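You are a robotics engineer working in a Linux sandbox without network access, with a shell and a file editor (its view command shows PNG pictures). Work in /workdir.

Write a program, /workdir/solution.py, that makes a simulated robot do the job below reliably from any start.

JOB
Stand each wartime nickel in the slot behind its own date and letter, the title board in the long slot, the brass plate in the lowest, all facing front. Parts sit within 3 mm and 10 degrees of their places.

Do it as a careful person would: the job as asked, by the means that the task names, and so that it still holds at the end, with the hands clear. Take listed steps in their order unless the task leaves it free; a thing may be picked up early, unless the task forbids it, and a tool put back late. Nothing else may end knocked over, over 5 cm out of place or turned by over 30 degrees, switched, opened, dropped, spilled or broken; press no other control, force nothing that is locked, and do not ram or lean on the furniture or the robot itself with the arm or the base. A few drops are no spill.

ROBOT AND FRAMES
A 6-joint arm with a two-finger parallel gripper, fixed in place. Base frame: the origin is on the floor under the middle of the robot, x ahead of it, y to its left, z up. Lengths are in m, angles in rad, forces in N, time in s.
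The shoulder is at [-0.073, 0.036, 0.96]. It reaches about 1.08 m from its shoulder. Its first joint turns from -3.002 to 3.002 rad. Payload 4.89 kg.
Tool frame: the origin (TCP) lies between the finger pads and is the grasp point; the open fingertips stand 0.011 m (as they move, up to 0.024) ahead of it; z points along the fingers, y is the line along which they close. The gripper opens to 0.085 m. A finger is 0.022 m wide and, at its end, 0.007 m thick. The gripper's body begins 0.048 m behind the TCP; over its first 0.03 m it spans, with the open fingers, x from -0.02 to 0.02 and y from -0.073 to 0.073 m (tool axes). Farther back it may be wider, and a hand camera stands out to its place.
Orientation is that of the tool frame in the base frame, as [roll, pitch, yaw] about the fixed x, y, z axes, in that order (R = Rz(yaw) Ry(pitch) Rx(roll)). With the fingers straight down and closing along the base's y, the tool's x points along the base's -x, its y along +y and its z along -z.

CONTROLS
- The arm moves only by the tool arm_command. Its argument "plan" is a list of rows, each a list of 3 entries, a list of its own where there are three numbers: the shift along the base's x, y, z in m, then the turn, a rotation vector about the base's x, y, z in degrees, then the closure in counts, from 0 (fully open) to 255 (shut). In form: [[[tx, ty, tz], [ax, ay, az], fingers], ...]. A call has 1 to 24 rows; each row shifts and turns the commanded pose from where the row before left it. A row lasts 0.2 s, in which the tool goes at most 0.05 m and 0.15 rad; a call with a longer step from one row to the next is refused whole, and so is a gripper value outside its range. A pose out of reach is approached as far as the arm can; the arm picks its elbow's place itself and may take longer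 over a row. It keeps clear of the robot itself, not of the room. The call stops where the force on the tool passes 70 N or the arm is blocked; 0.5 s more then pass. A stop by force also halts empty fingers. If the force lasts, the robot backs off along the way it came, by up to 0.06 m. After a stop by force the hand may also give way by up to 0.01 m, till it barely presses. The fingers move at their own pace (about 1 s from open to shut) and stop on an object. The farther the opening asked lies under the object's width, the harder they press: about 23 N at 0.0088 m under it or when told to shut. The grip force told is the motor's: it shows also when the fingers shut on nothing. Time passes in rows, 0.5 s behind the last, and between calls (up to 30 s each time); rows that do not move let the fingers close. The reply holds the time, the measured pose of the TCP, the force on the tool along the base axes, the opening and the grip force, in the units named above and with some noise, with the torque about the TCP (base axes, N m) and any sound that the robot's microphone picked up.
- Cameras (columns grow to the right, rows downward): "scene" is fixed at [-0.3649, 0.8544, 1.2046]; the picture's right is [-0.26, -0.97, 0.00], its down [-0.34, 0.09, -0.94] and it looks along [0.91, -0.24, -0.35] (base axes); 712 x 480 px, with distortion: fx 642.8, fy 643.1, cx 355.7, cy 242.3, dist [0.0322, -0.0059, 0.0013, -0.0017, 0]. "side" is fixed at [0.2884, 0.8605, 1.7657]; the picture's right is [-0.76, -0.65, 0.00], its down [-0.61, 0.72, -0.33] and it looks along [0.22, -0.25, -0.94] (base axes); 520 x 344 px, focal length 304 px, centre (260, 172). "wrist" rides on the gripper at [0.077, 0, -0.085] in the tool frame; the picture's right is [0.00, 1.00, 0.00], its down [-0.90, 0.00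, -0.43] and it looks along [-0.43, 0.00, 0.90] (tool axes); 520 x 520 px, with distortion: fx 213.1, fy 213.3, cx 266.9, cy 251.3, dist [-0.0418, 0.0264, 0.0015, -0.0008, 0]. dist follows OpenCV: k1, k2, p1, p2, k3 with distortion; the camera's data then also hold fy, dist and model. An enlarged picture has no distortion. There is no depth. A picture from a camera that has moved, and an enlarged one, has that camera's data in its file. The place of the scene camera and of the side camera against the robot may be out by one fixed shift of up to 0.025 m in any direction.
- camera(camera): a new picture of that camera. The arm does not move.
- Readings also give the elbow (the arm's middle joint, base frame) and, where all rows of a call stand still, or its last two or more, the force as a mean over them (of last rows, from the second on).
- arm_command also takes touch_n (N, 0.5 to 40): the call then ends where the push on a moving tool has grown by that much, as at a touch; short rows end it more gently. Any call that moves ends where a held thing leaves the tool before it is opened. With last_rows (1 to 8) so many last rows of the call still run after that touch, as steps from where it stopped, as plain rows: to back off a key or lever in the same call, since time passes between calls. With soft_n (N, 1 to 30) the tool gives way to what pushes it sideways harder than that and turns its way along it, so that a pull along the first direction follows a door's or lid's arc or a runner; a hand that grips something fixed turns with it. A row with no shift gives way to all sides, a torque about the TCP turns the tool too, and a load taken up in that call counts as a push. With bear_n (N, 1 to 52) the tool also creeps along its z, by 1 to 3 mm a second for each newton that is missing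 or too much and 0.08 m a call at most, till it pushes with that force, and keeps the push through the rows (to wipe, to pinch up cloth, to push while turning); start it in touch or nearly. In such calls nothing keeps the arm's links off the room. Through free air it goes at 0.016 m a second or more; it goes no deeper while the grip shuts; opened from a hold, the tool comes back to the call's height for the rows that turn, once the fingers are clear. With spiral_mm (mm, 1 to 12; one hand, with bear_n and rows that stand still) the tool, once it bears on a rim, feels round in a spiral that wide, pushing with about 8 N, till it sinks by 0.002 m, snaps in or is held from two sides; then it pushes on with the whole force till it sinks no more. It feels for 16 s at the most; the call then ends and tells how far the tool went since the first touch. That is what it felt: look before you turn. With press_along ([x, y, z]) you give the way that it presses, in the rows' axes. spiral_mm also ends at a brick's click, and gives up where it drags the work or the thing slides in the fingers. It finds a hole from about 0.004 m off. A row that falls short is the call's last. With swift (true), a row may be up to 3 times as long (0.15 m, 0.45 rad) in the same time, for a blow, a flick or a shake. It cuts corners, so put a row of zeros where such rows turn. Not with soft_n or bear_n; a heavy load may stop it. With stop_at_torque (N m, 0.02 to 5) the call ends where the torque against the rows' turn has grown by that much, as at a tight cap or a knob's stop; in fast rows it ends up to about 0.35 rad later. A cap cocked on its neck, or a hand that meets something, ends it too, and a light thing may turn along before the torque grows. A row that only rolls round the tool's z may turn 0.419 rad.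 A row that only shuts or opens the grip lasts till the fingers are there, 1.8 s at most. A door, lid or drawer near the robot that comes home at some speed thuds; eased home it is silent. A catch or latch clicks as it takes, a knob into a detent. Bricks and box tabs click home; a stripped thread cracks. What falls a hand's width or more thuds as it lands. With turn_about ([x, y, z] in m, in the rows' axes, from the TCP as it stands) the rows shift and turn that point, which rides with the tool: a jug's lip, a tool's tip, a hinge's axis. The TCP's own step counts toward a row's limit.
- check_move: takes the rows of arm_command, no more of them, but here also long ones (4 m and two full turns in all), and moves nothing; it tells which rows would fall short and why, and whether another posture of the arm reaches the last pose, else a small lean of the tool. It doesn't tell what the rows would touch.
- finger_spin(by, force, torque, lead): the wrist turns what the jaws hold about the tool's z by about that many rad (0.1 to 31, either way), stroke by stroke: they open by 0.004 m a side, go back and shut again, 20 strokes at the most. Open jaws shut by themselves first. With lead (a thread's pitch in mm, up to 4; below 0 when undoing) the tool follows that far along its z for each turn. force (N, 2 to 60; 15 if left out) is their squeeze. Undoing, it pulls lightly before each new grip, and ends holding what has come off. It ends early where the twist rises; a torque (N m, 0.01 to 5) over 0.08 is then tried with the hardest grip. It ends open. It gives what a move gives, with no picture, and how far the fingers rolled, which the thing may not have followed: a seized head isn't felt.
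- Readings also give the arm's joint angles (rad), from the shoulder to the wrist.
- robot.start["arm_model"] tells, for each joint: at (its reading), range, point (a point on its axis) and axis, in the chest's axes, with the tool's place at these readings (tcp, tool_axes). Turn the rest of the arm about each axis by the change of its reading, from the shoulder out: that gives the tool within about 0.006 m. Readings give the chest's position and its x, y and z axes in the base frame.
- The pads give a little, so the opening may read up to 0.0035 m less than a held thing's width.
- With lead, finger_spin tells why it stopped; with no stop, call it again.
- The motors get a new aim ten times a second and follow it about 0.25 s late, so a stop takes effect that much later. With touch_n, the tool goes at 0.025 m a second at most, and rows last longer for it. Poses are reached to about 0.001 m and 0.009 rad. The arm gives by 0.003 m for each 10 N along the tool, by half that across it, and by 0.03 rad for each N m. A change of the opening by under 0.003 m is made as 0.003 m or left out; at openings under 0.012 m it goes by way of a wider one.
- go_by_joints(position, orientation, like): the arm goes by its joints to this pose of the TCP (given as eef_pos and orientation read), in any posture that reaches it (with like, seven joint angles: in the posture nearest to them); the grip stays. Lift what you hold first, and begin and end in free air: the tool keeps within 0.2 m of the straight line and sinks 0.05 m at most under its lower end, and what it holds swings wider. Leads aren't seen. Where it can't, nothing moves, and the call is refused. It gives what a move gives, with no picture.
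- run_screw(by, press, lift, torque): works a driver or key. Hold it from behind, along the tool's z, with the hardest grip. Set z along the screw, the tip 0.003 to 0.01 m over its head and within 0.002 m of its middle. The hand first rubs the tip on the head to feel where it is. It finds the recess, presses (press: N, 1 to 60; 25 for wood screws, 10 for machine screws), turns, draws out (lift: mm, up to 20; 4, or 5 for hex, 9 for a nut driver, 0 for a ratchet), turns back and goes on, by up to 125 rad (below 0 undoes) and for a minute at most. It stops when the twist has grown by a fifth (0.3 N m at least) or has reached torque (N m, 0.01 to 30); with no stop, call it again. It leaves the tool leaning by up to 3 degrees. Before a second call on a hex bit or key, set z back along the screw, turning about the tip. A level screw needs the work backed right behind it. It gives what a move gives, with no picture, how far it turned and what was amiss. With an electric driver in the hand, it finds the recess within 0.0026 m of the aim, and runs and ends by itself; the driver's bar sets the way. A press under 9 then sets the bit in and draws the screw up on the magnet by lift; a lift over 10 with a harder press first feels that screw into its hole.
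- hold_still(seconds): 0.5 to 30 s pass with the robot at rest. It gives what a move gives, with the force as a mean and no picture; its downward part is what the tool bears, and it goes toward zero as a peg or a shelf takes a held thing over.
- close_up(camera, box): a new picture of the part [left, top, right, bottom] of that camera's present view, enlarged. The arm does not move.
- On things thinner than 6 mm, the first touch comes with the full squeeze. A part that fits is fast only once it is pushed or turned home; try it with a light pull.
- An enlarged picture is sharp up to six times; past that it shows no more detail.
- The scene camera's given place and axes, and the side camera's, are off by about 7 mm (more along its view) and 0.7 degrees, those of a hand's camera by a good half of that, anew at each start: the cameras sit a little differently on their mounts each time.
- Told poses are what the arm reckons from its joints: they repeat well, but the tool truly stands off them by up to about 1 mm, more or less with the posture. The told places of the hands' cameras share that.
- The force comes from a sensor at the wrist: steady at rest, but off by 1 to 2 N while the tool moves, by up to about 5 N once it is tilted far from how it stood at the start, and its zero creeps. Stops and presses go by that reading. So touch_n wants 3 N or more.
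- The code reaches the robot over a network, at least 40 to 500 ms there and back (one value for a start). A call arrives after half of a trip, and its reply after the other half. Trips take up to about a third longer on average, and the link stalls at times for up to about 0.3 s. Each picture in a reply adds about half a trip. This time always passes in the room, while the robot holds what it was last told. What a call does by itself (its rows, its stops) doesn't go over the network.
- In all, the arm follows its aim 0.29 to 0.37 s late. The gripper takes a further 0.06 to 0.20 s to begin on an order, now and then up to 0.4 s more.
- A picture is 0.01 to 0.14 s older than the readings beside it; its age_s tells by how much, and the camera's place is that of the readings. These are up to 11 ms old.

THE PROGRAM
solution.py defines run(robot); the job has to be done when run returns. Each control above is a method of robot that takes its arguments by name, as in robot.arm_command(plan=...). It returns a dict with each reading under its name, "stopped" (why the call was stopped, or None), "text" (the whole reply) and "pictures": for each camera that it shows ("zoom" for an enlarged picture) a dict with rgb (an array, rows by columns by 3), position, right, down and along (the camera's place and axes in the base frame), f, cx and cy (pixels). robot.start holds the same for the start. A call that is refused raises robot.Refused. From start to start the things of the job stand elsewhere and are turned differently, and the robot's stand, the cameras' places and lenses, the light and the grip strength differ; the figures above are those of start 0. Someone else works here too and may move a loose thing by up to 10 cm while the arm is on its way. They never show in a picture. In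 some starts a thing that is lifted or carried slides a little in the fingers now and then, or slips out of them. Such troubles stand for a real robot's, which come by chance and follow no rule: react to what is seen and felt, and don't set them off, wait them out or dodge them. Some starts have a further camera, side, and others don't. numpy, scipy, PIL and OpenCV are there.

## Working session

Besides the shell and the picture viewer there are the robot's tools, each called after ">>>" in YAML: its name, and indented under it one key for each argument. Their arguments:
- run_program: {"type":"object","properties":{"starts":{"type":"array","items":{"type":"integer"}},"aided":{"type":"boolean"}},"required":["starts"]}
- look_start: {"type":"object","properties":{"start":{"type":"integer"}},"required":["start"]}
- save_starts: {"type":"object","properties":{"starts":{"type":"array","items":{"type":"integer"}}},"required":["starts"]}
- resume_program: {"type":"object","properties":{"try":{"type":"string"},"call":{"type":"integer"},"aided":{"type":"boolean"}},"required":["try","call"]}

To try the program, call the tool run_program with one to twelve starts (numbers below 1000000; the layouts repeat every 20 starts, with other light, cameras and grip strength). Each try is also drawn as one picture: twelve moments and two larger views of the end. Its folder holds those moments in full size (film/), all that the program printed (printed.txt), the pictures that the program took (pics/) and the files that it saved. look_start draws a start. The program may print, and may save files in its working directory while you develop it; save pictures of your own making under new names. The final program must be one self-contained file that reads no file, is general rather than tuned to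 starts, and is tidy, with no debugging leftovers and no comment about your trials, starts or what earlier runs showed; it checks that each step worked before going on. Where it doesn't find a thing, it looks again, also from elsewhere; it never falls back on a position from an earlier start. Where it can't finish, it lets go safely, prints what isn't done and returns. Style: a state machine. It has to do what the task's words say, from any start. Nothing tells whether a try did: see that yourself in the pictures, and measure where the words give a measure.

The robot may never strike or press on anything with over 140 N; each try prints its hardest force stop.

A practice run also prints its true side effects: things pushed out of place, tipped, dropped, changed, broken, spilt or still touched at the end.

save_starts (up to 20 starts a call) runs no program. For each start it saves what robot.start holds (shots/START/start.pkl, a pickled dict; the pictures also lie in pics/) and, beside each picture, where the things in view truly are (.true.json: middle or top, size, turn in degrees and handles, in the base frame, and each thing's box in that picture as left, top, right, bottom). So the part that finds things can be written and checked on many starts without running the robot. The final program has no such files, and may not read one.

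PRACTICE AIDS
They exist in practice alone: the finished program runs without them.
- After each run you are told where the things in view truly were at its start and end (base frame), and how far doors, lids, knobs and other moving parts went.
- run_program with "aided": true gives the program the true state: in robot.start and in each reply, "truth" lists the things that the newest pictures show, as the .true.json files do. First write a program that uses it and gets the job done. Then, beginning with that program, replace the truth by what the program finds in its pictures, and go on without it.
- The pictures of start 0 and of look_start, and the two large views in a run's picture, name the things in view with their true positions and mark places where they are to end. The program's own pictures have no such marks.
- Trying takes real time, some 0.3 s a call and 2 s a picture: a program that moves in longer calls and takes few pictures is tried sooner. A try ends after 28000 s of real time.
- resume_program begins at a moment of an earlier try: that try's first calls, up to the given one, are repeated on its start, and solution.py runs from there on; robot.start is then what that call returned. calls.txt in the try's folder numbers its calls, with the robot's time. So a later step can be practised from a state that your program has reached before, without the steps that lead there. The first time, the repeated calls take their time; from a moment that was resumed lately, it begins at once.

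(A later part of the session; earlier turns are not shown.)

View /workdir/m.png

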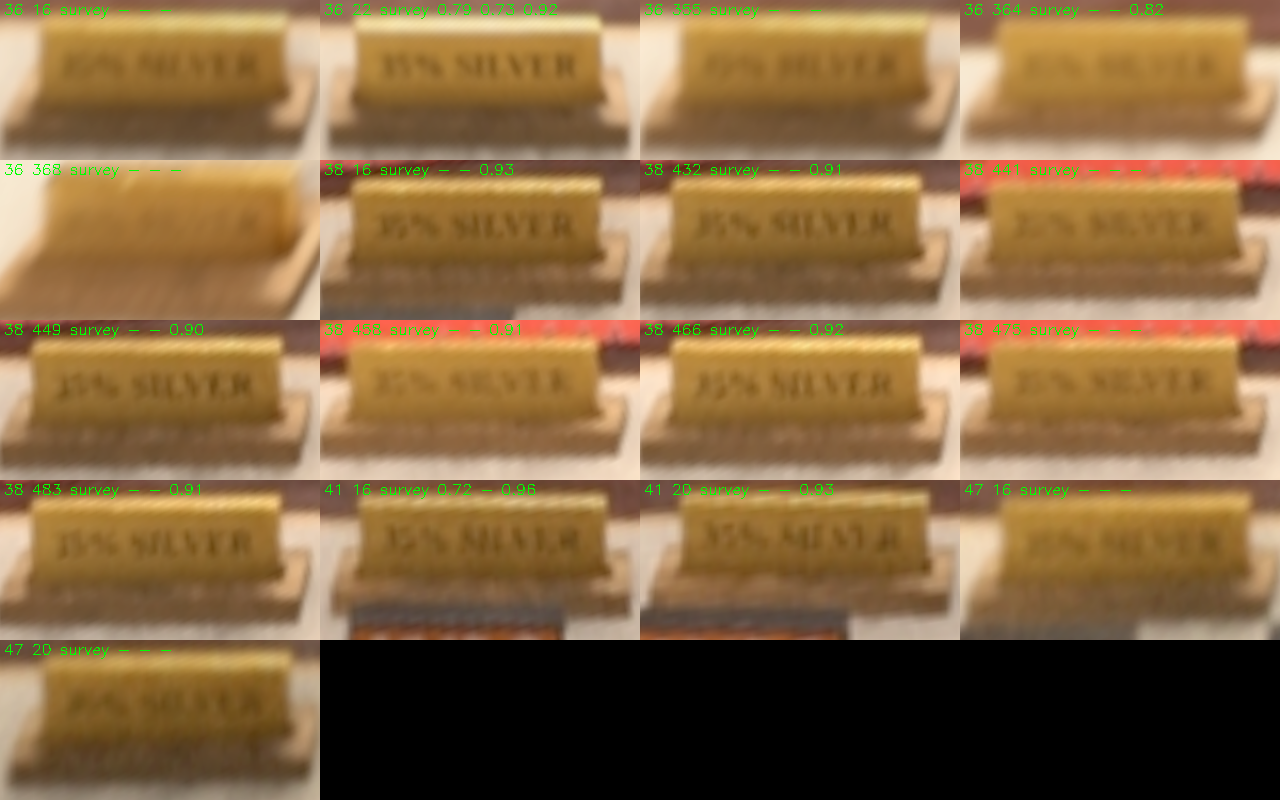

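```bash
cd /workdir && wc -l src/*.py
```

```text
  220 src/a_model.py
  252 src/b_vision.py
  208 src/b_vision2.py
  257 src/c_arm.py
  158 src/d_plan.py
  229 src/e_room.py
  508 src/f_job.py
   69 src/zz_dev.py
 1901 total
```

```bash
cd /workdir && cat src/a_model.py src/b_vision.py
```

```text
"""Stands the wartime nickels, the title board and the brass plate in the stepped stand.

The hand camera finds every thing by its lettering. It is first calibrated on the stand's
labels; each part is then sighted, gripped, carried, lowered by touch and checked.
Poses are 4x4 matrices, lengths are in metres. A part's and the stand's x runs along the
lettering, y to the back and z up.
"""
import base64
import functools
import itertools
import math

import cv2
import numpy as np
from scipy.optimize import least_squares, linear_sum_assignment
from scipy.spatial.transform import Rotation

MM = 0.001
DEG = math.pi / 180
UP = np.array([0.0, 0.0, 1.0])


# ---------------------------------------------------------------- poses

def pose(position=(0, 0, 0), rotation=np.eye(3)):
    result = np.eye(4)
    result[:3, :3] = rotation
    result[:3, 3] = position
    return result


def turn(vector):
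    return pose(rotation=cv2.Rodrigues(np.array(vector, float))[0])


def upright(position, yaw):
    return pose(position) @ turn(UP * yaw)


def inverse(frame):
    return pose(-frame[:3, 3] @ frame[:3, :3], frame[:3, :3].T)


def shifted(frame, shift):
    return pose(shift) @ frame


def carry(frame, points):
    """The points as the frame, or each of several frames, places them."""
    origin = frame[:3, 3] if frame.ndim == 2 else frame[..., None, :3, 3]
    return np.asarray(points) @ frame[..., :3, :3].swapaxes(-1, -2) + origin


def nudged(frame, change):
    """The frame shifted by change[:3] and turned by change[3:], both in its own axes."""
    return frame @ pose(change[:3]) @ turn(change[3:6])


def turn_between(first, second):
    return Rotation.from_matrix(second[:3, :3] @ first[:3, :3].T).as_rotvec()


def angle_between(first, second):
    return float(np.linalg.norm(turn_between(first, second)))


def distance(first, second):
    return float(np.linalg.norm(first[:3, 3] - second[:3, 3]))


def bearing(vector):
    return math.atan2(vector[1], vector[0])


def heading(angle):
    return np.array([math.cos(angle), math.sin(angle), 0.0])


def lattice(size, count):
    """Points that fill a box of that size, so many along each edge."""
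    return np.array(list(itertools.product(np.linspace(-0.5, 0.5, count), repeat=3))) * size


def corners(size):
    return lattice(size, 2)


# ---------------------------------------------------------------- the things

# One-bit picture of the lettering at 0.2 mm a pixel: the pieces of the dates and the plate's
# words in the top row, the title board's words below.
LETTERING = """
@SHEET@
"""
SHEET = cv2.imdecode(np.frombuffer(base64.b64decode(LETTERING), np.uint8), 0) / np.float32(255)
SHEET_PITCH = 0.2 * MM
DATES = ["1942 P", "1942 S", "1943 P", "1943 D", "1943 S", "1944 P", "1944 D", "1944 S",
         "1945 P", "1945 D", "1945 S"]
FACE = pose(rotation=[[1, 0, 0], [0, 0, -1], [0, 1, 0]])
QUARTER_TURNS = [turn([0, quarter * math.pi / 2, 0]) for quarter in range(4)]
HALF_TURNS = [np.eye(4), turn(UP * math.pi)]


class Print:
    """Lettering on a thing: its picture, its place there and the tone in which it is bright."""

    def __init__(self, ink, width, place, tone, date=None):
        self.ink, self.place, self.tone, self.date = ink, place, tone, date
        self.size = np.array([width, width * ink.shape[0] / ink.shape[1]])

    def picture(self, pitch, blur=0.7):
        cols, rows = np.round(self.size / pitch).astype(int)
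        step = pitch * self.ink.shape[1] / self.size[0]
        soft = cv2.GaussianBlur(self.ink, (0, 0), blur * step)
        across, down = np.array(self.ink.shape[::-1]) - 1 - step * np.array([cols - 1, rows - 1])
        grid = np.array([[step, 0, across / 2], [0, step, down / 2]])
        return cv2.warpAffine(soft, grid, (cols, rows), borderMode=cv2.BORDER_REPLICATE,
                              flags=cv2.INTER_LINEAR | cv2.WARP_INVERSE_MAP)


def date_ink(date):
    """The date set from its pieces. Dates are printed to one width, so a wide D shrinks them."""
    digit, letter = 105 + 40 * "2345".index(date[3]), 265 + 50 * "PDS".index(date[5])
    ink = np.zeros((60, 210), np.float32)
    ink[5:55, 5:110] = SHEET[:50, :105]
    ink[5:55, 110:150] = SHEET[:50, digit:digit + 40]
    ink[5:55, 160:210] = SHEET[:50, letter:letter + 50]
    scale = 0.9846 if date[5] == "D" else 1.0
    return cv2.warpAffine(ink, np.array([[scale, 0, 6.5 * (1 - scale)],
                                         [0, scale, 29.5 * (1 - scale)]]), (210, 60))


DATE_INK = {date: date_ink(date) for date in DATES}
DATE_INK[None] = np.mean(list(DATE_INK.values()), axis=0)


class Kind:
    """A sort of part: its size, how deep its slot is and how high its rest on the tray."""

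    def __init__(self, size, slot_depth, rest_height, overlap, lean):
        self.size = np.array(size) * MM
        self.slot_depth, self.rest_height = slot_depth * MM, rest_height * MM
        self.overlap, self.lean = overlap * MM, lean * DEG
        self.spins = QUARTER_TURNS if size[0] == size[2] else QUARTER_TURNS[::2]

    def face_print(self, ink, width, x, z, tone):
        place = pose([x * MM, -self.size[1] / 2, z * MM]) @ FACE
        return Print(ink, width * MM, place, tone)


HOLDER = Kind((50, 6, 50), 9, 9, 25, 3.0)
TITLE = Kind((160, 6, 85), 19, 20, 28, 2.0)
PLATE = Kind((70, 4, 28), 8, 9, 13, 4.0)
KINDS = (HOLDER, TITLE, PLATE)
TRAY_SIZE = np.array([240, 200, 8]) * MM
BACK_REST = np.array([0, 68, 0]) * MM


def holder_prints(date):
    return [HOLDER.face_print(DATE_INK[date], 43.0, 0, 16.5, "white")]


TITLE_PRINTS = [TITLE.face_print(SHEET[52:115, 0:355], 70.5, -32.3, 27.7, "gold"),
                TITLE.face_print(SHEET[52:115, 355:680], 64.5, 35.3, 27.7, "gold"),
                TITLE.face_print(SHEET[137:197, 160:520], 71.5, 0, 11.1, "gold")]
# The brass mirrors what is around it, so its words may differ from it in colour alone, and its
# top edge shines.
PLATE_PRINTS = [PLATE.face_print(SHEET[:50, 415:715], 59.1, 0, 3.3, tone)
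                for tone in ("dark", "dull")]
PLATE_EDGE = Print(np.pad(np.ones((20, 345), np.float32), 15), 75 * MM,
                   pose(UP * PLATE.size[2] / 2), "paper")

STAND_SIZE = np.array([260, 200, 70]) * MM
STEPS = [(-100 * MM, 14 * MM), (-72 * MM, 30 * MM), (-24 * MM, 50 * MM), (24 * MM, 70 * MM)]
LABELS = np.array([[63 * (k - (count - 1) / 2), -60.75 + 48 * row, 30.3 + 20 * row]
                   for row, count in enumerate((4, 4, 3)) for k in range(count)]) * MM
LABEL_SIZE = np.array([46, 15]) * MM
LABEL_TO_SLOT = np.array([0, 15, -0.3]) * MM
LONG_SLOT = np.array([0, 86.1, 70]) * MM
LOWEST_SLOT = np.array([0, -87.7, 14]) * MM


def label_print(index, date):
    return Print(DATE_INK[date], 42 * MM, pose(LABELS[index]), "dark", date)


class Part:
    """A thing to be stood, and what is known of it."""

    def __init__(self, name, kind, prints, mouth=None):
        self.name, self.kind, self.prints = name, kind, prints
        self.marks = prints + [PLATE_EDGE] * (kind is PLATE)
        self.mouth = mouth      # the mouth of its own slot, in the stand's frame
        self.rest = None        # its frame as it stood on its tray
        self.pose = None        # its frame as last seen, or None while it is missing
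        self.last = None        # its frame before it went missing
        self.berth = None       # its frame in the stand's, while it is in a slot there
        self.shade = None
        self.read = True        # whether its lettering has shown which way round it is
        self.moved = False
        self.placed = False
        self.leans = False      # whether it is in its place but for leaning
        self.attempts = 0
        self.searches = 0
        self.barred = []        # grasps that have failed on it

    def berth_at(self, mouth, spin=np.eye(4)):
        """The part's frame in the stand's, when it is stood in that slot and turned so."""
        height = np.abs(spin[2, :3]) @ self.kind.size
        return shifted(spin, mouth + UP * (height / 2 - self.kind.slot_depth))

    @property
    def seat(self):
        return self.berth_at(self.mouth)

    def mislay(self):
        if self.pose is not None:
            self.last = self.pose
        self.pose, self.berth, self.placed, self.leans = None, None, False, False

# ---------------------------------------------------------------- seeing

TONES = {"white": lambda rgb: rgb.min(axis=2),
         "gold": lambda rgb: rgb[..., 0],
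         "dark": lambda rgb: 255 - (rgb[..., 0] + rgb[..., 1]) / 2,
         "dull": lambda rgb: 255 + rgb[..., 2] - rgb[..., 0],
         "paper": lambda rgb: rgb[..., 1]}


class View:
    """An enlarged picture of the hand camera, whose told place is corrected by mount."""

    def __init__(self, picture, mount):
        self.rgb = picture["rgb"].astype(np.float32)
        axes = np.column_stack([picture["right"], picture["down"], picture["along"]])
        self.told = pose(picture["position"], Rotation.from_matrix(axes).as_matrix())
        self.lens = np.array([[picture["f"], 0, picture["cx"] - 0.5],
                              [0, picture["f"], picture["cy"] - 0.5], [0, 0, 1]])
        self.tones = {}
        self.set_mount(mount)

    def set_mount(self, mount):
        self.camera = nudged(self.told, mount)
        self.eye = self.camera[:3, 3]
        self.matrix = self.lens @ inverse(self.camera)[:3]

    def project(self, points):
        image = np.asarray(points) @ self.matrix[:, :3].T + self.matrix[:, 3]
        return image[..., :2] / np.maximum(image[..., 2:], 1e-6)

    def shows(self, points):
        pixels = self.project(points)
        return ((pixels > 1) & (pixels < np.array(self.rgb.shape[1::-1]) - 2)).all(axis=-1)

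    def on_level(self, point, height):
        """Where the line of sight through the point crosses that height."""
        ray = point - self.eye
        return self.eye + ray * (height - self.eye[2]) / ray[2]

    def ground(self, height):
        """The picture's corners on the level plane at that height."""
        rows, cols = self.rgb.shape[:2]
        pixels = np.array([[0, 0, 1], [cols, 0, 1], [cols, rows, 1], [0, rows, 1]])
        rays = pixels @ np.linalg.inv(self.matrix[:, :3]).T
        rays /= np.linalg.norm(rays, axis=1, keepdims=True)
        return self.eye + rays * (height - self.eye[2]) / np.minimum(rays[:, 2:], -0.45)

    def facing(self, plane):
        ray = self.eye - plane[:3, 3]
        return float(ray @ plane[:3, 2] / np.linalg.norm(ray))

    def pitch_at(self, point):
        return float((point - self.eye) @ self.camera[:3, 2] / self.lens[0, 0])

    def flatten(self, plane, shape, pitch, tone):
        """The plane as seen square on, and the map from those pixels to the plane's x, y, 1."""
        if tone not in self.tones:
            self.tones[tone] = np.ascontiguousarray(TONES[tone](self.rgb))
        grid = np.array([[pitch, 0, -pitch * (shape[1] - 1) / 2],
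                         [0, -pitch, pitch * (shape[0] - 1) / 2], [0, 0, 1]])
        flat = cv2.warpPerspective(self.tones[tone], self.matrix @ plane[:, [0, 1, 3]] @ grid,
                                   (int(shape[1]), int(shape[0])),
                                   flags=cv2.INTER_LINEAR | cv2.WARP_INVERSE_MAP,
                                   borderMode=cv2.BORDER_REPLICATE)
        return flat, grid


def on_plane(plane, grid, pixels):
    pixels = np.asarray(pixels, float)
    return carry(plane, (pixels @ grid[:, :2].T + grid[:, 2]) * [1, 1, 0])


def likeness(flat, pattern):
    """Correlation with the pattern at each shift; patches without contrast score nothing."""
    shape = pattern.shape
    centred = pattern - pattern.mean()
    product = cv2.matchTemplate(flat, centred / np.linalg.norm(centred), cv2.TM_CCORR)
    inner = np.s_[:product.shape[0], :product.shape[1]]
    mean = cv2.boxFilter(flat, -1, shape[::-1], anchor=(0, 0))[inner]
    square = cv2.sqrBoxFilter(flat, -1, shape[::-1], anchor=(0, 0))[inner]
    return product / np.sqrt((np.maximum(square - mean ** 2, 0) + 4) * pattern.size)


def peaks(scores, least, count):
    tops = (scores >= cv2.dilate(scores, np.ones((7, 15), np.uint8))) & (scores > least)
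    rows, cols = np.nonzero(tops)
    best = np.argsort(-scores[rows, cols])[:count]
    return [(float(scores[rows[k], cols[k]]), np.array([cols[k], rows[k]])) for k in best]


class Sighting:
    """Points of a thing, in its own frame, and the pixels at which a view shows them."""

    def __init__(self, view, lettering, points, pixels, score):
        self.view, self.lettering = view, lettering
        self.points, self.pixels, self.score = points, pixels, score

    def misfit(self, frame):
        return (self.view.project(carry(frame, self.points)) - self.pixels).ravel()


def sight(view, frame, lettering, reach):
    """Finds the lettering within reach of where a thing at that frame would show it."""
    plane = frame @ lettering.place
    facing = view.facing(plane)
    if facing < 0.2 or not view.shows(plane[:3, 3]):
        return None
    native = view.pitch_at(plane[:3, 3])
    pitch = max(0.3 * MM, 0.8 * native)
    pattern = lettering.picture(pitch, max(0.7, 0.6 * native / math.sqrt(facing) / pitch))
    margin = int(reach / pitch) + 3
    flat, grid = view.flatten(plane, np.array(pattern.shape) + 2 * margin, pitch, lettering.tone)
    _, score, _, shift = cv2.minMaxLoc(likeness(flat, pattern))
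    if score < 0.4:
        return None
    warp = np.array([[1, 0, shift[0]], [0, 1, shift[1]]], np.float32)
    try:
        score, warp = cv2.findTransformECC(
            pattern, flat, warp, cv2.MOTION_AFFINE,
            (cv2.TERM_CRITERIA_COUNT | cv2.TERM_CRITERIA_EPS, 30, 1e-4), None, 3)
    except cv2.error:
        return None
    spots = corners([0.6, 0.6 * (lettering is not PLATE_EDGE), 0])[::2, :2] * pattern.shape[::-1]
    spots += (np.array(pattern.shape[::-1]) - 1) / 2
    found = on_plane(plane, grid, spots @ warp[:, :2].T + warp[:, 2])
    ends = np.array([[0, 0], [1, 0], [1, 1], [0, 1]]) * pattern.shape[::-1]
    whole = view.shows(on_plane(plane, grid, ends @ warp[:, :2].T + warp[:, 2])).all()
    if score < 0.7 or not whole or np.abs(warp[:, :2] - np.eye(2)).max() > 0.45:
        return None
    return Sighting(view, lettering, on_plane(lettering.place, grid, spots + margin),
                    view.project(found), score)


def sight_all(views, frame, prints, reach):
    found = (sight(view, frame, lettering, reach) for view in views for lettering in prints)
    return [sighting for sighting in found if sighting]


def solve(sightings, prior, spread):
    """The frame that fits the sightings, within about spread (own axes) of the prior."""
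    def misfit(change):
        frame = nudged(prior, change * spread)
        return np.concatenate([s.misfit(frame) / 0.3 for s in sightings] + [change])
    change = least_squares(misfit, np.zeros(6), loss="soft_l1", f_scale=2.0, max_nfev=40).x
    return nudged(prior, change * spread)


def track(views, frame, prints, spread, reach, least=1):
    """Refines a thing's frame on its prints. Gives the frame and the sightings, or None."""
    prior, sightings = frame, []
    for window in (reach, min(reach, 4 * MM), 1.5 * MM):
        sightings = sight_all(views, frame, prints, window)
        if len(sightings) < least:
            return None
        frame = solve(sightings, prior, spread)
    sightings = [s for s in sightings if np.abs(s.misfit(frame)).max() < 2.5]
    return (frame, sightings) if len(sightings) >= least else None


def reading(sightings):
    """The views in which the sightings are of lettering."""
    return [s.view for s in sightings if s.lettering is not PLATE_EDGE]


def date_scores(view, plane, width, tone):
    """How well the last digit and the letter of the date on that plane agree with each date."""
    pitch, scores = 0.4 * MM, []
    blur = max(0.7, 0.7 * view.pitch_at(plane[:3, 3]) / pitch)
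    for date in DATES:
        pattern = Print(DATE_INK[date], width, plane, tone).picture(pitch, blur)
        flat, _ = view.flatten(plane, np.array(pattern.shape) + 4, pitch, tone)
        cuts = np.round(np.array([0.52, 0.74, 1.0]) * pattern.shape[1]).astype(int)
        scores.append(np.mean([likeness(flat[:, a:b + 4], pattern[:, a:b]).max()
                               for a, b in zip(cuts, cuts[1:])]))
    return np.array(scores)


def read_holder(view, frame):
    """The date on the holder at that frame, or None where it is in doubt."""
    band = holder_prints(None)[0]
    scores = date_scores(view, frame @ band.place, band.size[0], band.tone)
    second, best = np.sort(scores)[-2:]
    return DATES[scores.argmax()] if best > 0.8 and best - second > 0.025 else None


def stand_guesses(view, level):
    """Frames of a stand on a table at that level whose labels fall on bright oblongs."""
    pitch = 2 * MM
    pattern = np.zeros((12, 27), np.float32)
    pattern[2:10, 2:25] = 1
    pattern[4:8, 4:23] = 0.6
    pattern = cv2.GaussianBlur(pattern, (0, 0), 0.7)
    middle = (np.array(pattern.shape[::-1]) - 1) / 2
    height = level + LABELS[:, 2].mean()
    ground = view.ground(height)
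    guesses = []
    for yaw in np.arange(0, 180, 6) * DEG:
        local = carry(inverse(upright([0, 0, height], yaw)), ground)
        plane = upright([0, 0, height], yaw) @ pose((local.min(0) + local.max(0)) / 2)
        flat, grid = view.flatten(plane, np.ptp(local, axis=0)[1::-1] / pitch + 30, pitch, "paper")
        scores = likeness(flat, pattern)
        near = np.pad(cv2.dilate(scores, np.ones((5, 5), np.uint8)), 1)
        to_plane = np.linalg.inv(view.matrix @ plane[:, [0, 1, 3]] @ grid)
        for (_, pixel), flip in itertools.product(peaks(scores, 0.55, 8), (0, math.pi)):
            point = on_plane(plane, grid, pixel + middle)
            spread = carry(upright([0, 0, 0], yaw + flip), LABELS)
            origins = np.array([view.on_level(point, level + z) for z in LABELS[:, 2]]) - spread
            image = view.project(origins[:, None] + spread) @ to_plane[:, :2].T + to_plane[:, 2]
            cells = np.round(image[..., :2] / image[..., 2:] - middle).astype(int) + 1
            cells = np.clip(cells, 0, np.array(near.shape[::-1]) - 1)
            support = np.maximum(near[cells[..., 1], cells[..., 0]] - 0.3, 0).sum(axis=1)
            guesses.append((support.max(), upright(origins[support.argmax()], yaw + flip)))
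    guesses.sort(key=lambda guess: -guess[0])
    return [frame for support, frame in guesses[:6] if support > 1.2]


def standing_guesses(view, lettering, height):
    """Frames of upright parts, their middle at that height, that would show this lettering."""
    pitch = 0.9 * MM
    pattern = lettering.picture(pitch, 0.9)
    middle = (np.array(pattern.shape[::-1]) - 1) / 2
    level = height + lettering.place[2, 3]
    ground = view.ground(level)
    guesses = []
    for yaw in np.arange(0, 360, 10) * DEG:
        axes = upright([view.eye[0], view.eye[1], level], yaw)
        local = carry(inverse(axes), ground)
        depth = max(local[:, 1].min(), 0.3 * (view.eye[2] - level))
        while depth < local[:, 1].max():
            span = min(np.ptp(local[:, 0]), 2.4 * depth)
            centre = np.clip((local[:, 0].min() + local[:, 0].max()) / 2, -span / 4, span / 4)
            plane = axes @ pose([centre, depth, 0]) @ FACE
            slack = 0.04 * (view.eye[2] - level) + 4 * MM
            shape = np.array(pattern.shape) + [2 * slack / pitch, span / pitch]
            flat, grid = view.flatten(plane, shape, pitch, lettering.tone)
            for score, pixel in peaks(likeness(flat, pattern), 0.55, 4):
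                point = view.on_level(on_plane(plane, grid, pixel + middle), level)
                if view.shows(point):
                    frame = upright(point, yaw) @ pose(-lettering.place[:3, 3])
                    guesses.append((score, frame))
            depth *= 1.08
    return best_apart(guesses)


def best_apart(guesses, count=12):
    kept = []
    for _, frame in sorted(guesses, key=lambda guess: -guess[0]):
        if len(kept) < count and all(distance(frame, other) > 20 * MM for other in kept):
            kept.append(frame)
    return kept
```

```bash
cd /workdir && cat src/b_vision2.py src/e_room.py
```

```text
# ---------------------------------------------------------------- seeing a part that has fallen

COIN_RADIUS = 10.6 * MM
COIN_HEIGHT = -2 * MM
ROUGH = np.array([1 * MM, 1 * MM, 1 * MM, 0.7 * DEG, 1 * DEG, 1 * DEG])


def shades(rgb):
    """Redness, yellowness and brightness of each pixel, all as logarithms."""
    logs = np.log(cv2.GaussianBlur(rgb, (0, 0), 0.8) + 4)
    return np.dstack([logs[..., 0] - logs[..., 1], logs[..., 1] - logs[..., 2], logs.mean(axis=2)])


def shade_of(view, frame, kind):
    """The shade of a part's front."""
    plane = frame @ pose([0, -kind.size[1] / 2, kind.size[2] / 5]) @ FACE
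    spots = np.mgrid[-0.4:0.4:9j, -0.25:0.25:5j, 0:1].reshape(3, -1).T * kind.size[[0, 2, 1]]
    return np.median(sample(shades(view.rgb), view.project(carry(plane, spots))[None])[0], axis=0)


def sample(image, pixels):
    return cv2.remap(image, np.ascontiguousarray(pixels, np.float32), None, cv2.INTER_LINEAR)


class Wireframe:
    """Short strokes along a part's edges and coin rims, each with the two faces that meet there."""

    def __init__(self, kind):
        strokes = []
        for a, b, c in ((0, 1, 2), (2, 1, 0)):
            for first, second, step in itertools.product((-1, 1), (-1, 1), np.arange(-3.5, 4) / 8):
                along, side, face = np.eye(3)[a], first * np.eye(3)[c], second * np.eye(3)[b]
                middle = (along * step + (side + face) / 2) * kind.size
                strokes.append((middle, along, face, side, kind.size[a] / 8))
        for sign, angle in itertools.product((-1, 1), np.arange(12) * 30 * DEG):
            if kind is HOLDER:
                face, spoke = sign * np.eye(3)[1], np.array([math.cos(angle), 0, math.sin(angle)])
                middle = face * kind.size / 2 + UP * COIN_HEIGHT + COIN_RADIUS * spoke
                strokes.append((middle, np.cross(face, spoke), face, 0 * face, 10 * MM))
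        middles, alongs, self.faces, self.sides, self.weights = map(np.array, zip(*strokes))
        self.middles, self.on_coin = middles, ~self.sides.any(axis=1)
        self.points = np.vstack([middles, middles + alongs * MM]).astype(np.float32)
        inner = np.mgrid[-0.4:0.4:6j, 0:1, -0.4:0.4:4j].reshape(3, -1).T * kind.size
        self.inner = inner.astype(np.float32)
        self.outer = 1.6 * self.inner[np.abs(inner / kind.size).max(axis=1) > 0.39]

    def strengths(self, eyes):
        """How much each stroke counts, for eyes given in the part's frame."""
        face = eyes @ self.faces.T - (self.middles * self.faces).sum(axis=1)
        side = eyes @ self.sides.T - (self.middles * self.sides).sum(axis=1)
        edge = np.array([0, 1, 0.3])[(face > 0).astype(int) + (side > 0)]
        coin = np.clip(2.5 * face / np.linalg.norm(eyes, axis=1, keepdims=True), 0, 1)
        return np.where(self.on_coin, coin, edge) * self.weights


class Evidence:
    """What one view shows of a part: edges, its colour and coins. Known things are left out."""

    def __init__(self, view, part, known):
        self.view = view
        self.free = np.ones(view.rgb.shape[:2], np.float32)
        for frame, size in known:
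            outline = view.project(carry(frame, corners(size + 2 * MM)))
            if np.abs(outline).max() < 5000:
                cv2.fillConvexPoly(self.free, cv2.convexHull(outline.astype(np.int32)), 0)
        self.shades = shades(view.rgb)
        across, down = (cv2.Sobel(self.shades * np.float32([2, 2, 1]), -1, *order, scale=1 / 8)
                        for order in ((1, 0), (0, 1)))
        xx, yy, xy = ((a * b).sum(axis=2) for a, b in ((across, across), (down, down), (across, down)))
        size = np.sqrt(xx + yy) + 1e-6
        slant = np.dstack([yy - xx, -2 * xy]) * (self.free / (size * (size + 0.035)))[..., None]
        self.edges = [cv2.GaussianBlur(slant, (0, 0), blur) * gain
                      for blur, gain in ((5, 3), (2.5, 1.7), (0.6, 1))]
        self.colour = None
        if part.kind is not HOLDER:
            red, yellow, light = np.moveaxis(self.shades - part.shade.astype(np.float32), 2, 0)
            if part.kind is TITLE:
                match = np.minimum((0.17 - red - yellow) / 0.1, (1.0 - light) / 0.3)
            else:
                match = np.minimum((yellow - red + 0.22) / 0.1,
                                   (light + 0.7 + 1.5 * np.maximum(yellow, 0)) / 0.3)
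            self.colour = cv2.GaussianBlur(np.clip(match, -1, 1) * self.free, (0, 0), 4)

    def coins(self):
        """Frames of holders that would show the coins in this view, each in both its slants."""
        grey = np.clip((self.shades[..., 2] - 2) * 70, 0, 255).astype(np.uint8)
        found = []
        for region in cv2.MSER_create(3, 60, 6000, 0.5).detectRegions(grey)[0]:
            hull = cv2.convexHull(region)
            spread = np.cov(region.T) + np.eye(2) / 12
            area = 4 * math.pi * math.sqrt(max(np.linalg.det(spread), 0))
            if (len(hull) < 8 or len(region) < 0.985 * area
                    or self.free[region[:, 1], region[:, 0]].mean() < 0.7):
                continue
            rays = np.c_[region, np.ones(len(region))] @ np.linalg.inv(self.view.matrix[:, :3]).T
            rays /= np.linalg.norm(rays, axis=1, keepdims=True)
            (_, minor, major), axes = np.linalg.eigh(np.cov(rays.T))
            ray, ratio = rays.mean(axis=0), math.sqrt(minor / major)
            centre = self.view.eye + ray * COIN_RADIUS / (2 * math.sqrt(major))
            if ratio > 0.18 and all(np.linalg.norm(centre - c) > 8 * MM for c, _ in found):
                found += [(centre, ratio * ray + sign * math.sqrt(1 - ratio ** 2) * axes[:, 1])
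                          for sign in (-1, 1)]
        return [facing_frame(centre + normal * HOLDER.size[1] / 2, normal) for centre, normal in found]

    def pixels(self, frames, points):
        matrices = (self.view.matrix @ frames).astype(np.float32)
        image = points @ matrices[:, :, :3].transpose(0, 2, 1) + matrices[:, None, :, 3]
        return image[..., :2] / np.maximum(image[..., 2:], 1e-3)

    def tint(self, frame, wireframe):
        """How well the part's colour fills its face at that frame."""
        if self.colour is None:
            return 1
        return sample(self.colour, self.pixels(frame[None], wireframe.inner)).mean()

    def agreement(self, frames, wireframe, level):
        """For each frame, how well the part there explains the view, and how much of it shows."""
        middles, ends = np.split(self.pixels(frames, wireframe.points), 2, axis=1)
        across, down = np.moveaxis(ends - middles, 2, 0)
        slant = sample(self.edges[level], middles)
        along = ((slant[..., 0] * (across ** 2 - down ** 2) + slant[..., 1] * 2 * across * down)
                 / (across ** 2 + down ** 2 + 0.05))
        eyes = np.einsum("nij,ni->nj", frames[:, :3, :3], self.view.eye - frames[:, :3, 3])
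        strengths = wireframe.strengths(eyes)
        score = (np.maximum(along, -0.1) * strengths).sum(axis=1)
        if self.colour is not None:
            inside = sample(self.colour, self.pixels(frames, wireframe.inner)).mean(axis=1)
            around = sample(self.colour, self.pixels(frames, wireframe.outer))
            open_to_view = np.abs(eyes[:, 1]) / np.linalg.norm(eyes, axis=1) + 0.15
            score += ((inside - np.maximum(around, 0).mean(axis=1)) * open_to_view
                      * strengths.sum(axis=1) * (1.0, 0.5, 0.2)[level])
        return score, strengths.sum(axis=1)


def facing_frame(position, back):
    """A frame at the position whose y runs along back."""
    across = np.cross(back, UP + [0.01, 0.02, 0])
    across /= np.linalg.norm(across)
    return pose(position, np.column_stack([across, back / np.linalg.norm(back),
                                           np.cross(across, back) / np.linalg.norm(back)]))


def outline_guesses(evidence, kind, near):
    """Many rough frames for the part, from the coins or from the patches of its colour."""
    if kind is HOLDER:
        coins = [frame for seen in evidence for frame in seen.coins()
                 if -0.035 < frame[2, 3] - near[2] < 0.12]
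        return [[frame @ turn([0, spin * DEG, 0]) @ pose(-UP * COIN_HEIGHT)
                 for spin in range(0, 360, 10)] for frame in coins]
    cells = near + np.mgrid[-0.16:0.16:65j, -0.16:0.16:65j, -0.02:0.1:25j].reshape(3, 65, -1).T
    votes = sum(sample(cv2.GaussianBlur(np.maximum(seen.colour, 0), (0, 0), kind.size[2] * 400),
                       seen.view.project(cells)) ** 0.5 for seen in evidence).ravel()
    best = np.argsort(-votes)[:3000:10]
    centres = best_apart([(votes[k], pose(cells.reshape(-1, 3)[k])) for k in best], 3)
    backs = [math.sin(slope) * heading(yaw) + math.cos(slope) * UP
             for slope in np.arange(1, 92, 15) * DEG
             for yaw in np.linspace(0, math.tau, 1 + int(24 * math.sin(slope)), endpoint=False)]
    spins = np.array([turn([0, spin * DEG, 0]) for spin in range(0, 180, 12)])
    return [list(facing_frame(centre[:3, 3], back) @ spins) for centre in centres for back in backs]


def fit_outline(evidence, kind, groups):
    """The frame whose outline best agrees with the views, and its score; from groups of guesses."""
    wireframe, chance = Wireframe(kind), np.random.default_rng(0)

    def scores(frames, level):
        sums = sum(np.array(seen.agreement(frames.reshape(-1, 4, 4), wireframe, level))
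                   for seen in evidence)
        return (sums[0] / sums[1]).reshape(frames.shape[:-2])

    def changed(frames, changes):
        steps = np.tile(np.eye(4), (*changes.shape[:-1], 1, 1))
        steps[..., :3, 3] = changes[..., :3]
        steps[..., :3, :3] = Rotation.from_rotvec(
            changes[..., 3:].reshape(-1, 3)).as_matrix().reshape(*changes.shape[:-1], 3, 3)
        return frames @ steps

    frames = np.array([group[k] for group in groups
                       for k in np.argsort(-scores(np.array(group), 0))[:3]])
    size = np.r_[[1, 1, 1], 2.5 / kind.size[[2, 0, 0]]] * (2 if kind is TITLE else 1)
    for level, count, spread in ((0, 24, 4 * MM), (1, 12, 2 * MM), (2, 4, 1 * MM), (2, 4, 0.4 * MM)):
        frames = frames[np.argsort(-scores(frames, level))[:count]]
        if spread == 1 * MM and kind is HOLDER:
            frames = np.vstack([frames @ spin for spin in QUARTER_TURNS])
        for shrink in np.geomspace(1, 0.35, 7):
            changes = chance.normal(size=(len(frames), 40, 6)) * size * spread * shrink
            order = np.argsort(-scores(changed(frames[:, None], changes), level), axis=1)
            frames = changed(frames, np.take_along_axis(changes, order[:, :4, None], 1).mean(axis=1))
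    final = scores(frames, 2)
    return frames[final.argmax()], float(final.max())


def orient(views, part, frame):
    """Tells front from back and top from bottom, by the lettering or else by the turn before.

    Gives the frame and the views that show the lettering.
    """
    same = [frame @ spin @ flip for spin in part.kind.spins for flip in HALF_TURNS]
    seen = [sum(s.score for s in sight_all(views, option, part.prints, 4 * MM)) for option in same]
    if max(seen) > 0:
        frame = same[np.argmax(seen)]
    else:
        frame = min(same[:2] if part.kind is HOLDER else same,
                    key=lambda option: angle_between(option, part.last)
                    + 3 * max(view.facing(option @ FACE) for view in views))
    frame, sightings = track(views, frame, part.marks, ROUGH, 5 * MM) or (frame, [])
    return frame, reading(sightings)

# ---------------------------------------------------------------- the room as known

# How far a thing may be off its expected frame, along and about its own axes.
LOOSE = np.array([50 * MM, 50 * MM, 30 * MM, 0.5 * DEG, 0.5 * DEG, 10 * DEG])
ON_TABLE = np.array([50 * MM, 50 * MM, 0.7 * MM, 0.15 * DEG, 0.15 * DEG, 10 * DEG])
STANDING = np.array([20 * MM, 20 * MM, 0.25 * MM, 1 * DEG, 0.2 * DEG, 10 * DEG])
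IN_SLOT = np.array([20 * MM, 0.3 * MM, 20 * MM, 1 * DEG, 10 * DEG, 0.5 * DEG])
ASLANT = np.array([20 * MM, 3 * MM, 20 * MM, 5 * DEG, 10 * DEG, 0.5 * DEG])
FREE = np.array([20 * MM, 20 * MM, 20 * MM, 15 * DEG, 15 * DEG, 15 * DEG])
LEANS = np.array([0, -8, 8]) * DEG
SEATED = np.array([2.4, 2.4, 3.2]) * MM
LEANING = np.array([3, 10, 4]) * MM


class Room:
    """Where the table, the stand and the parts are, as far as the pictures have shown."""

    def __init__(self, table):
        self.table = table
        self.stand = None
        self.labels = [label_print(k, None) for k in range(len(LABELS))]
        self.parts = [Part(date, HOLDER, holder_prints(date)) for date in DATES]
        self.parts += [Part("title board", TITLE, TITLE_PRINTS, LONG_SLOT),
                       Part("brass plate", PLATE, PLATE_PRINTS, LOWEST_SLOT)]
        self.named = {part.name: part for part in self.parts}

    def fixtures(self):
        """The table, the stand, the trays and their rests, as boxes (frame, size)."""
        boxes = [(pose([0, 0, self.table - 0.05]), np.array([4, 4, 0.1]))]
        for front, top in STEPS if self.stand is not None else []:
            depth = STAND_SIZE[1] / 2 - front
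            boxes.append((self.stand @ pose([0, front + depth / 2, top / 2]),
                          np.array([STAND_SIZE[0], depth, top])))
        for part in self.parts:
            if part.rest is not None:
                width, thickness, height = part.kind.size
                boxes.append((part.rest @ pose(UP * (part.kind.rest_height - height) / 2),
                              np.array([width + 14 * MM, thickness + 10 * MM, part.kind.rest_height])))
                if part.kind is not HOLDER:
                    boxes.append((self.tray_of(part), TRAY_SIZE))
        return boxes

    @staticmethod
    def tray_of(part):
        return part.rest @ pose(-BACK_REST - UP * (part.kind.size[2] + TRAY_SIZE[2]) / 2)

    def others(self, part=None, seated=False):
        """The other parts as boxes, where they are or else where they are to end."""
        return [(self.seat_of(other) if seated else other.pose, other.kind.size)
                for other in self.parts if other is not part and other.pose is not None]

    def covered(self, part, frame, others):
        """Whether another part is in the way of this one at that frame or just above."""
        points = carry(frame, lattice(part.kind.size, 9))
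        return clearances(np.vstack([points + UP * rise * MM for rise in (0, 13, 30)]), others) < -2 * MM

    def seat_of(self, part):
        return self.stand @ part.seat

    def in_stand(self, frame):
        inside = np.abs(carry(inverse(self.stand), frame[:3, 3])[:2]) < STAND_SIZE[:2] / 2
        return inside.all() and is_upright(frame)

    def stopovers(self, part, others, near):
        """Frames at which to set a part down for a new grasp.

        It may stand in a free slot, stand on a tray behind an empty rest, or lie on that rest.
        """
        def nearest_free(frames, count):
            free = [frame for frame in frames if not self.covered(part, frame, others)]
            return sorted(free, key=lambda frame: np.linalg.norm(frame[:3, 3] - near))[:count]
        _, thickness, height = part.kind.size
        seats = [self.seat_of(other) for other in self.parts if other.kind is part.kind]
        frames = [seat @ pose(UP * (np.abs(spin[2, :3]) @ part.kind.size - height) / 2) @ spin @ flip
                  for seat in [self.seat_of(part)] + nearest_free(seats, 1)
                  for spin in QUARTER_TURNS for flip in HALF_TURNS]
        rests = [other.rest @ pose(-UP * HOLDER.size[2] / 2) for other in self.parts
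                 if other.kind is HOLDER and other.moved]
        behind = [rest @ pose([0, 33 * MM, height / 2]) for rest in rests if part.kind is not TITLE]
        frames += [frame @ flip for frame in nearest_free(behind, 2) for flip in HALF_TURNS]
        face_down = (part.last if part.pose is None else part.pose)[2, 1] > 0.5
        lying = pose(UP * (HOLDER.rest_height + thickness / 2)) @ turn([math.pi * (face_down - 0.5), 0, 0])
        return frames + [frame @ turn([0, eighth * 45 * DEG, 0])
                         for frame in nearest_free([rest @ lying for rest in rests], 2)
                         for eighth in range(8)]

    def landing_spots(self, part, phase):
        """Spots ever farther from the way between a part's rest and where it was last."""
        way = np.linspace(part.last[:3, 3], part.rest[:3, 3], 5) * [1, 1, 0]
        spots = [way[0]]
        for radius, turns, point in itertools.product((0, 0.125, 0.24), range(12), way[[0, 4, 2, 1, 3]]):
            spot = point + radius * heading(phase + turns * 150 * DEG)
            if np.linalg.norm(spots - spot, axis=1).min() > (0.115 if radius else 0.07):
                spots.append(spot)
        return np.array(spots) + UP * (self.table + 0.025)

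    def is_known(self, frame):
        return any(distance(frame, other) < 5 * MM for other, _ in self.others())

    def standing_height(self, kind):
        return self.table + TRAY_SIZE[2] + kind.size[2] / 2

    def spot_stand(self, view, level, spread):
        """The stand's frame and sightings in a view, wherever it is; or None."""
        found = [track([view], guess, self.labels, spread, 8 * MM, 4)
                 for guess in stand_guesses(view, level)[:3]]
        return max(filter(None, found), key=lambda fit: len(fit[1]), default=None)

    def note_stand(self, view, anywhere):
        """Updates the stand's frame, and that of the parts in it. Tells whether it was seen."""
        prior = shifted(self.stand, UP * (self.table - self.stand[2, 3]))
        found = (track([view], prior, self.labels, ON_TABLE, 5 * MM, 3)
                 or anywhere and self.spot_stand(view, self.table, ON_TABLE))
        if not found or not self.labels_agree(view, *found):
            return False
        self.stand = found[0]
        for part in self.parts:
            if part.berth is not None:
                part.pose = self.stand @ part.berth
        return True

    def labels_agree(self, view, frame, sightings):
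        """Whether the labels read as they should; a fit that is one slot off does not."""
        right = [DATES[date_scores(view, frame @ s.lettering.place, s.lettering.size[0], "dark").argmax()]
                 == s.lettering.date for s in sightings]
        return np.mean(right) > 0.6

    def note_rest(self, part, frame):
        """Notes a part that stands on its tray. A tray that has moved takes its rests along."""
        half = UP * part.kind.size[2] / 2
        rest = upright(carry(frame, -half) + half, bearing(frame[:, 0]))
        if part.kind is not HOLDER and part.rest is not None and distance(part.rest, rest) > 4 * MM:
            tray = [(self.tray_of(part), TRAY_SIZE + UP)]
            for other in self.parts:
                if other.moved and clearances(other.rest[None, :3, 3], tray) < 0:
                    other.rest = rest @ inverse(part.rest) @ other.rest
        part.pose, part.rest = frame, rest

    def note_resting(self, view, part):
        """Tells whether the view shows the part in its rest, where it may lean."""
        rest = shifted(part.rest, UP * (self.standing_height(part.kind) - part.rest[2, 3]))
        for lean in LEANS:
            found = track([view], leaning(rest, part.kind, lean), part.prints, STANDING, 6 * MM)
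            if found and (part.kind is not HOLDER or read_holder(view, found[0]) == part.name):
                self.note_rest(part, found[0])
                return True
        return False

    def note_standing(self, view):
        """Notes each missing part that stands on a tray in this view."""
        wanted = {part.name: part for part in self.parts if part.pose is None and not part.moved}
        searches = [(HOLDER, holder_prints(None), None)] if set(wanted) & set(DATES) else []
        searches += [(p.kind, p.prints, p) for p in wanted.values() if p.kind is not HOLDER]
        for kind, prints, known in searches:
            for guess in standing_guesses(view, prints[0], self.standing_height(kind)):
                found = not self.is_known(guess) and track([view], guess, prints, STANDING, 6 * MM)
                part = found and (known or wanted.get(read_holder(view, found[0])))
                if part:
                    self.note_rest(part, found[0])
                    part.shade = shade_of(view, part.pose, kind)

    def note_part(self, part, frame, views):
        """Notes the part at that frame; or the holder that it turns out to be, by its date.

        The views are those that show its lettering.
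        """
        if part.kind is HOLDER and views:
            view = max(views, key=lambda view: view.facing(frame @ FACE))
            other = self.named.get(read_holder(view, frame), part)
            if other is not part and not other.placed:
                part.mislay()
                other.mislay()
                part.last, part = other.last, other
        error = inverse(self.seat_of(part)) @ frame
        part.pose, part.moved, part.searches = frame, True, 0
        part.read = part.read or bool(views)
        part.placed = ((np.abs(error[:3, 3] + UP * MM) < SEATED).all()
                       and angle_between(error, np.eye(4)) < 7 * DEG
                       and (part.kind is PLATE or bool(views)))
        part.leans = (not part.placed and part.kind is not PLATE and bool(views)
                      and (np.abs(error[:3, 3]) < LEANING).all() and error[0, 0] > math.cos(3 * DEG)
                      and error[2, 2] > 0)
        if part.placed:
            part.berth, part.pose = part.seat, self.seat_of(part)
        return part

    def note_slotted(self, views, part):
        """Tells whether the views show the part in the slot into which it was put."""
        for lean in LEANS:
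            frame = leaning(self.stand @ part.berth, part.kind, lean)
            fits = [track(views, frame @ spin, part.marks, ASLANT if views[1:] else IN_SLOT, 8 * MM)
                    for spin in part.kind.spins]
            if any(fits):
                break
        frame, sightings = max(filter(None, fits), key=lambda fit: len(reading(fit[1])),
                               default=(None, []))
        if not reading(sightings):
            if len(sightings) < 2:
                return False
            if not part.read and max(view.facing(frame @ FACE) for view in views) > 0.43:
                frame = frame @ HALF_TURNS[1]
        part = self.note_part(part, frame, reading(sightings))
        part.berth = inverse(self.stand) @ part.pose
        return True

    def by_lettering(self, views, part):
        """The frame of a part that is about upright, from its lettering in two views or more."""
        for view in views:
            guesses = [part.rest, self.seat_of(part)]
            guesses += standing_guesses(view, part.prints[0], self.standing_height(part.kind))
            for guess in guesses:
                found = not self.is_known(guess) and track([view], guess, part.prints, FREE, 10 * MM)
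                found = found and track(views, found[0], part.prints, FREE, 6 * MM)
                if found and len(set(reading(found[1]))) > 1 and not self.is_known(found[0]):
                    return found[0], reading(found[1])
        return None

    def by_outline(self, views, part, near):
        """The frame of a part that lies or leans anyhow, and the views that show its lettering."""
        evidence = [Evidence(view, part, self.others(part)) for view in views]
        guesses = outline_guesses(evidence, part.kind, near)
        guesses += [[part.rest], [part.rest @ HALF_TURNS[1]], [self.seat_of(part)]]
        frame, score = fit_outline(evidence, part.kind, guesses)
        tint = max(seen.tint(frame, Wireframe(part.kind)) for seen in evidence)
        frame, read_in = orient(views, part, frame)
        if (score > 0.45 and tint > -0.5 or read_in) and not self.is_known(frame):
            return frame, read_in
        return None
```

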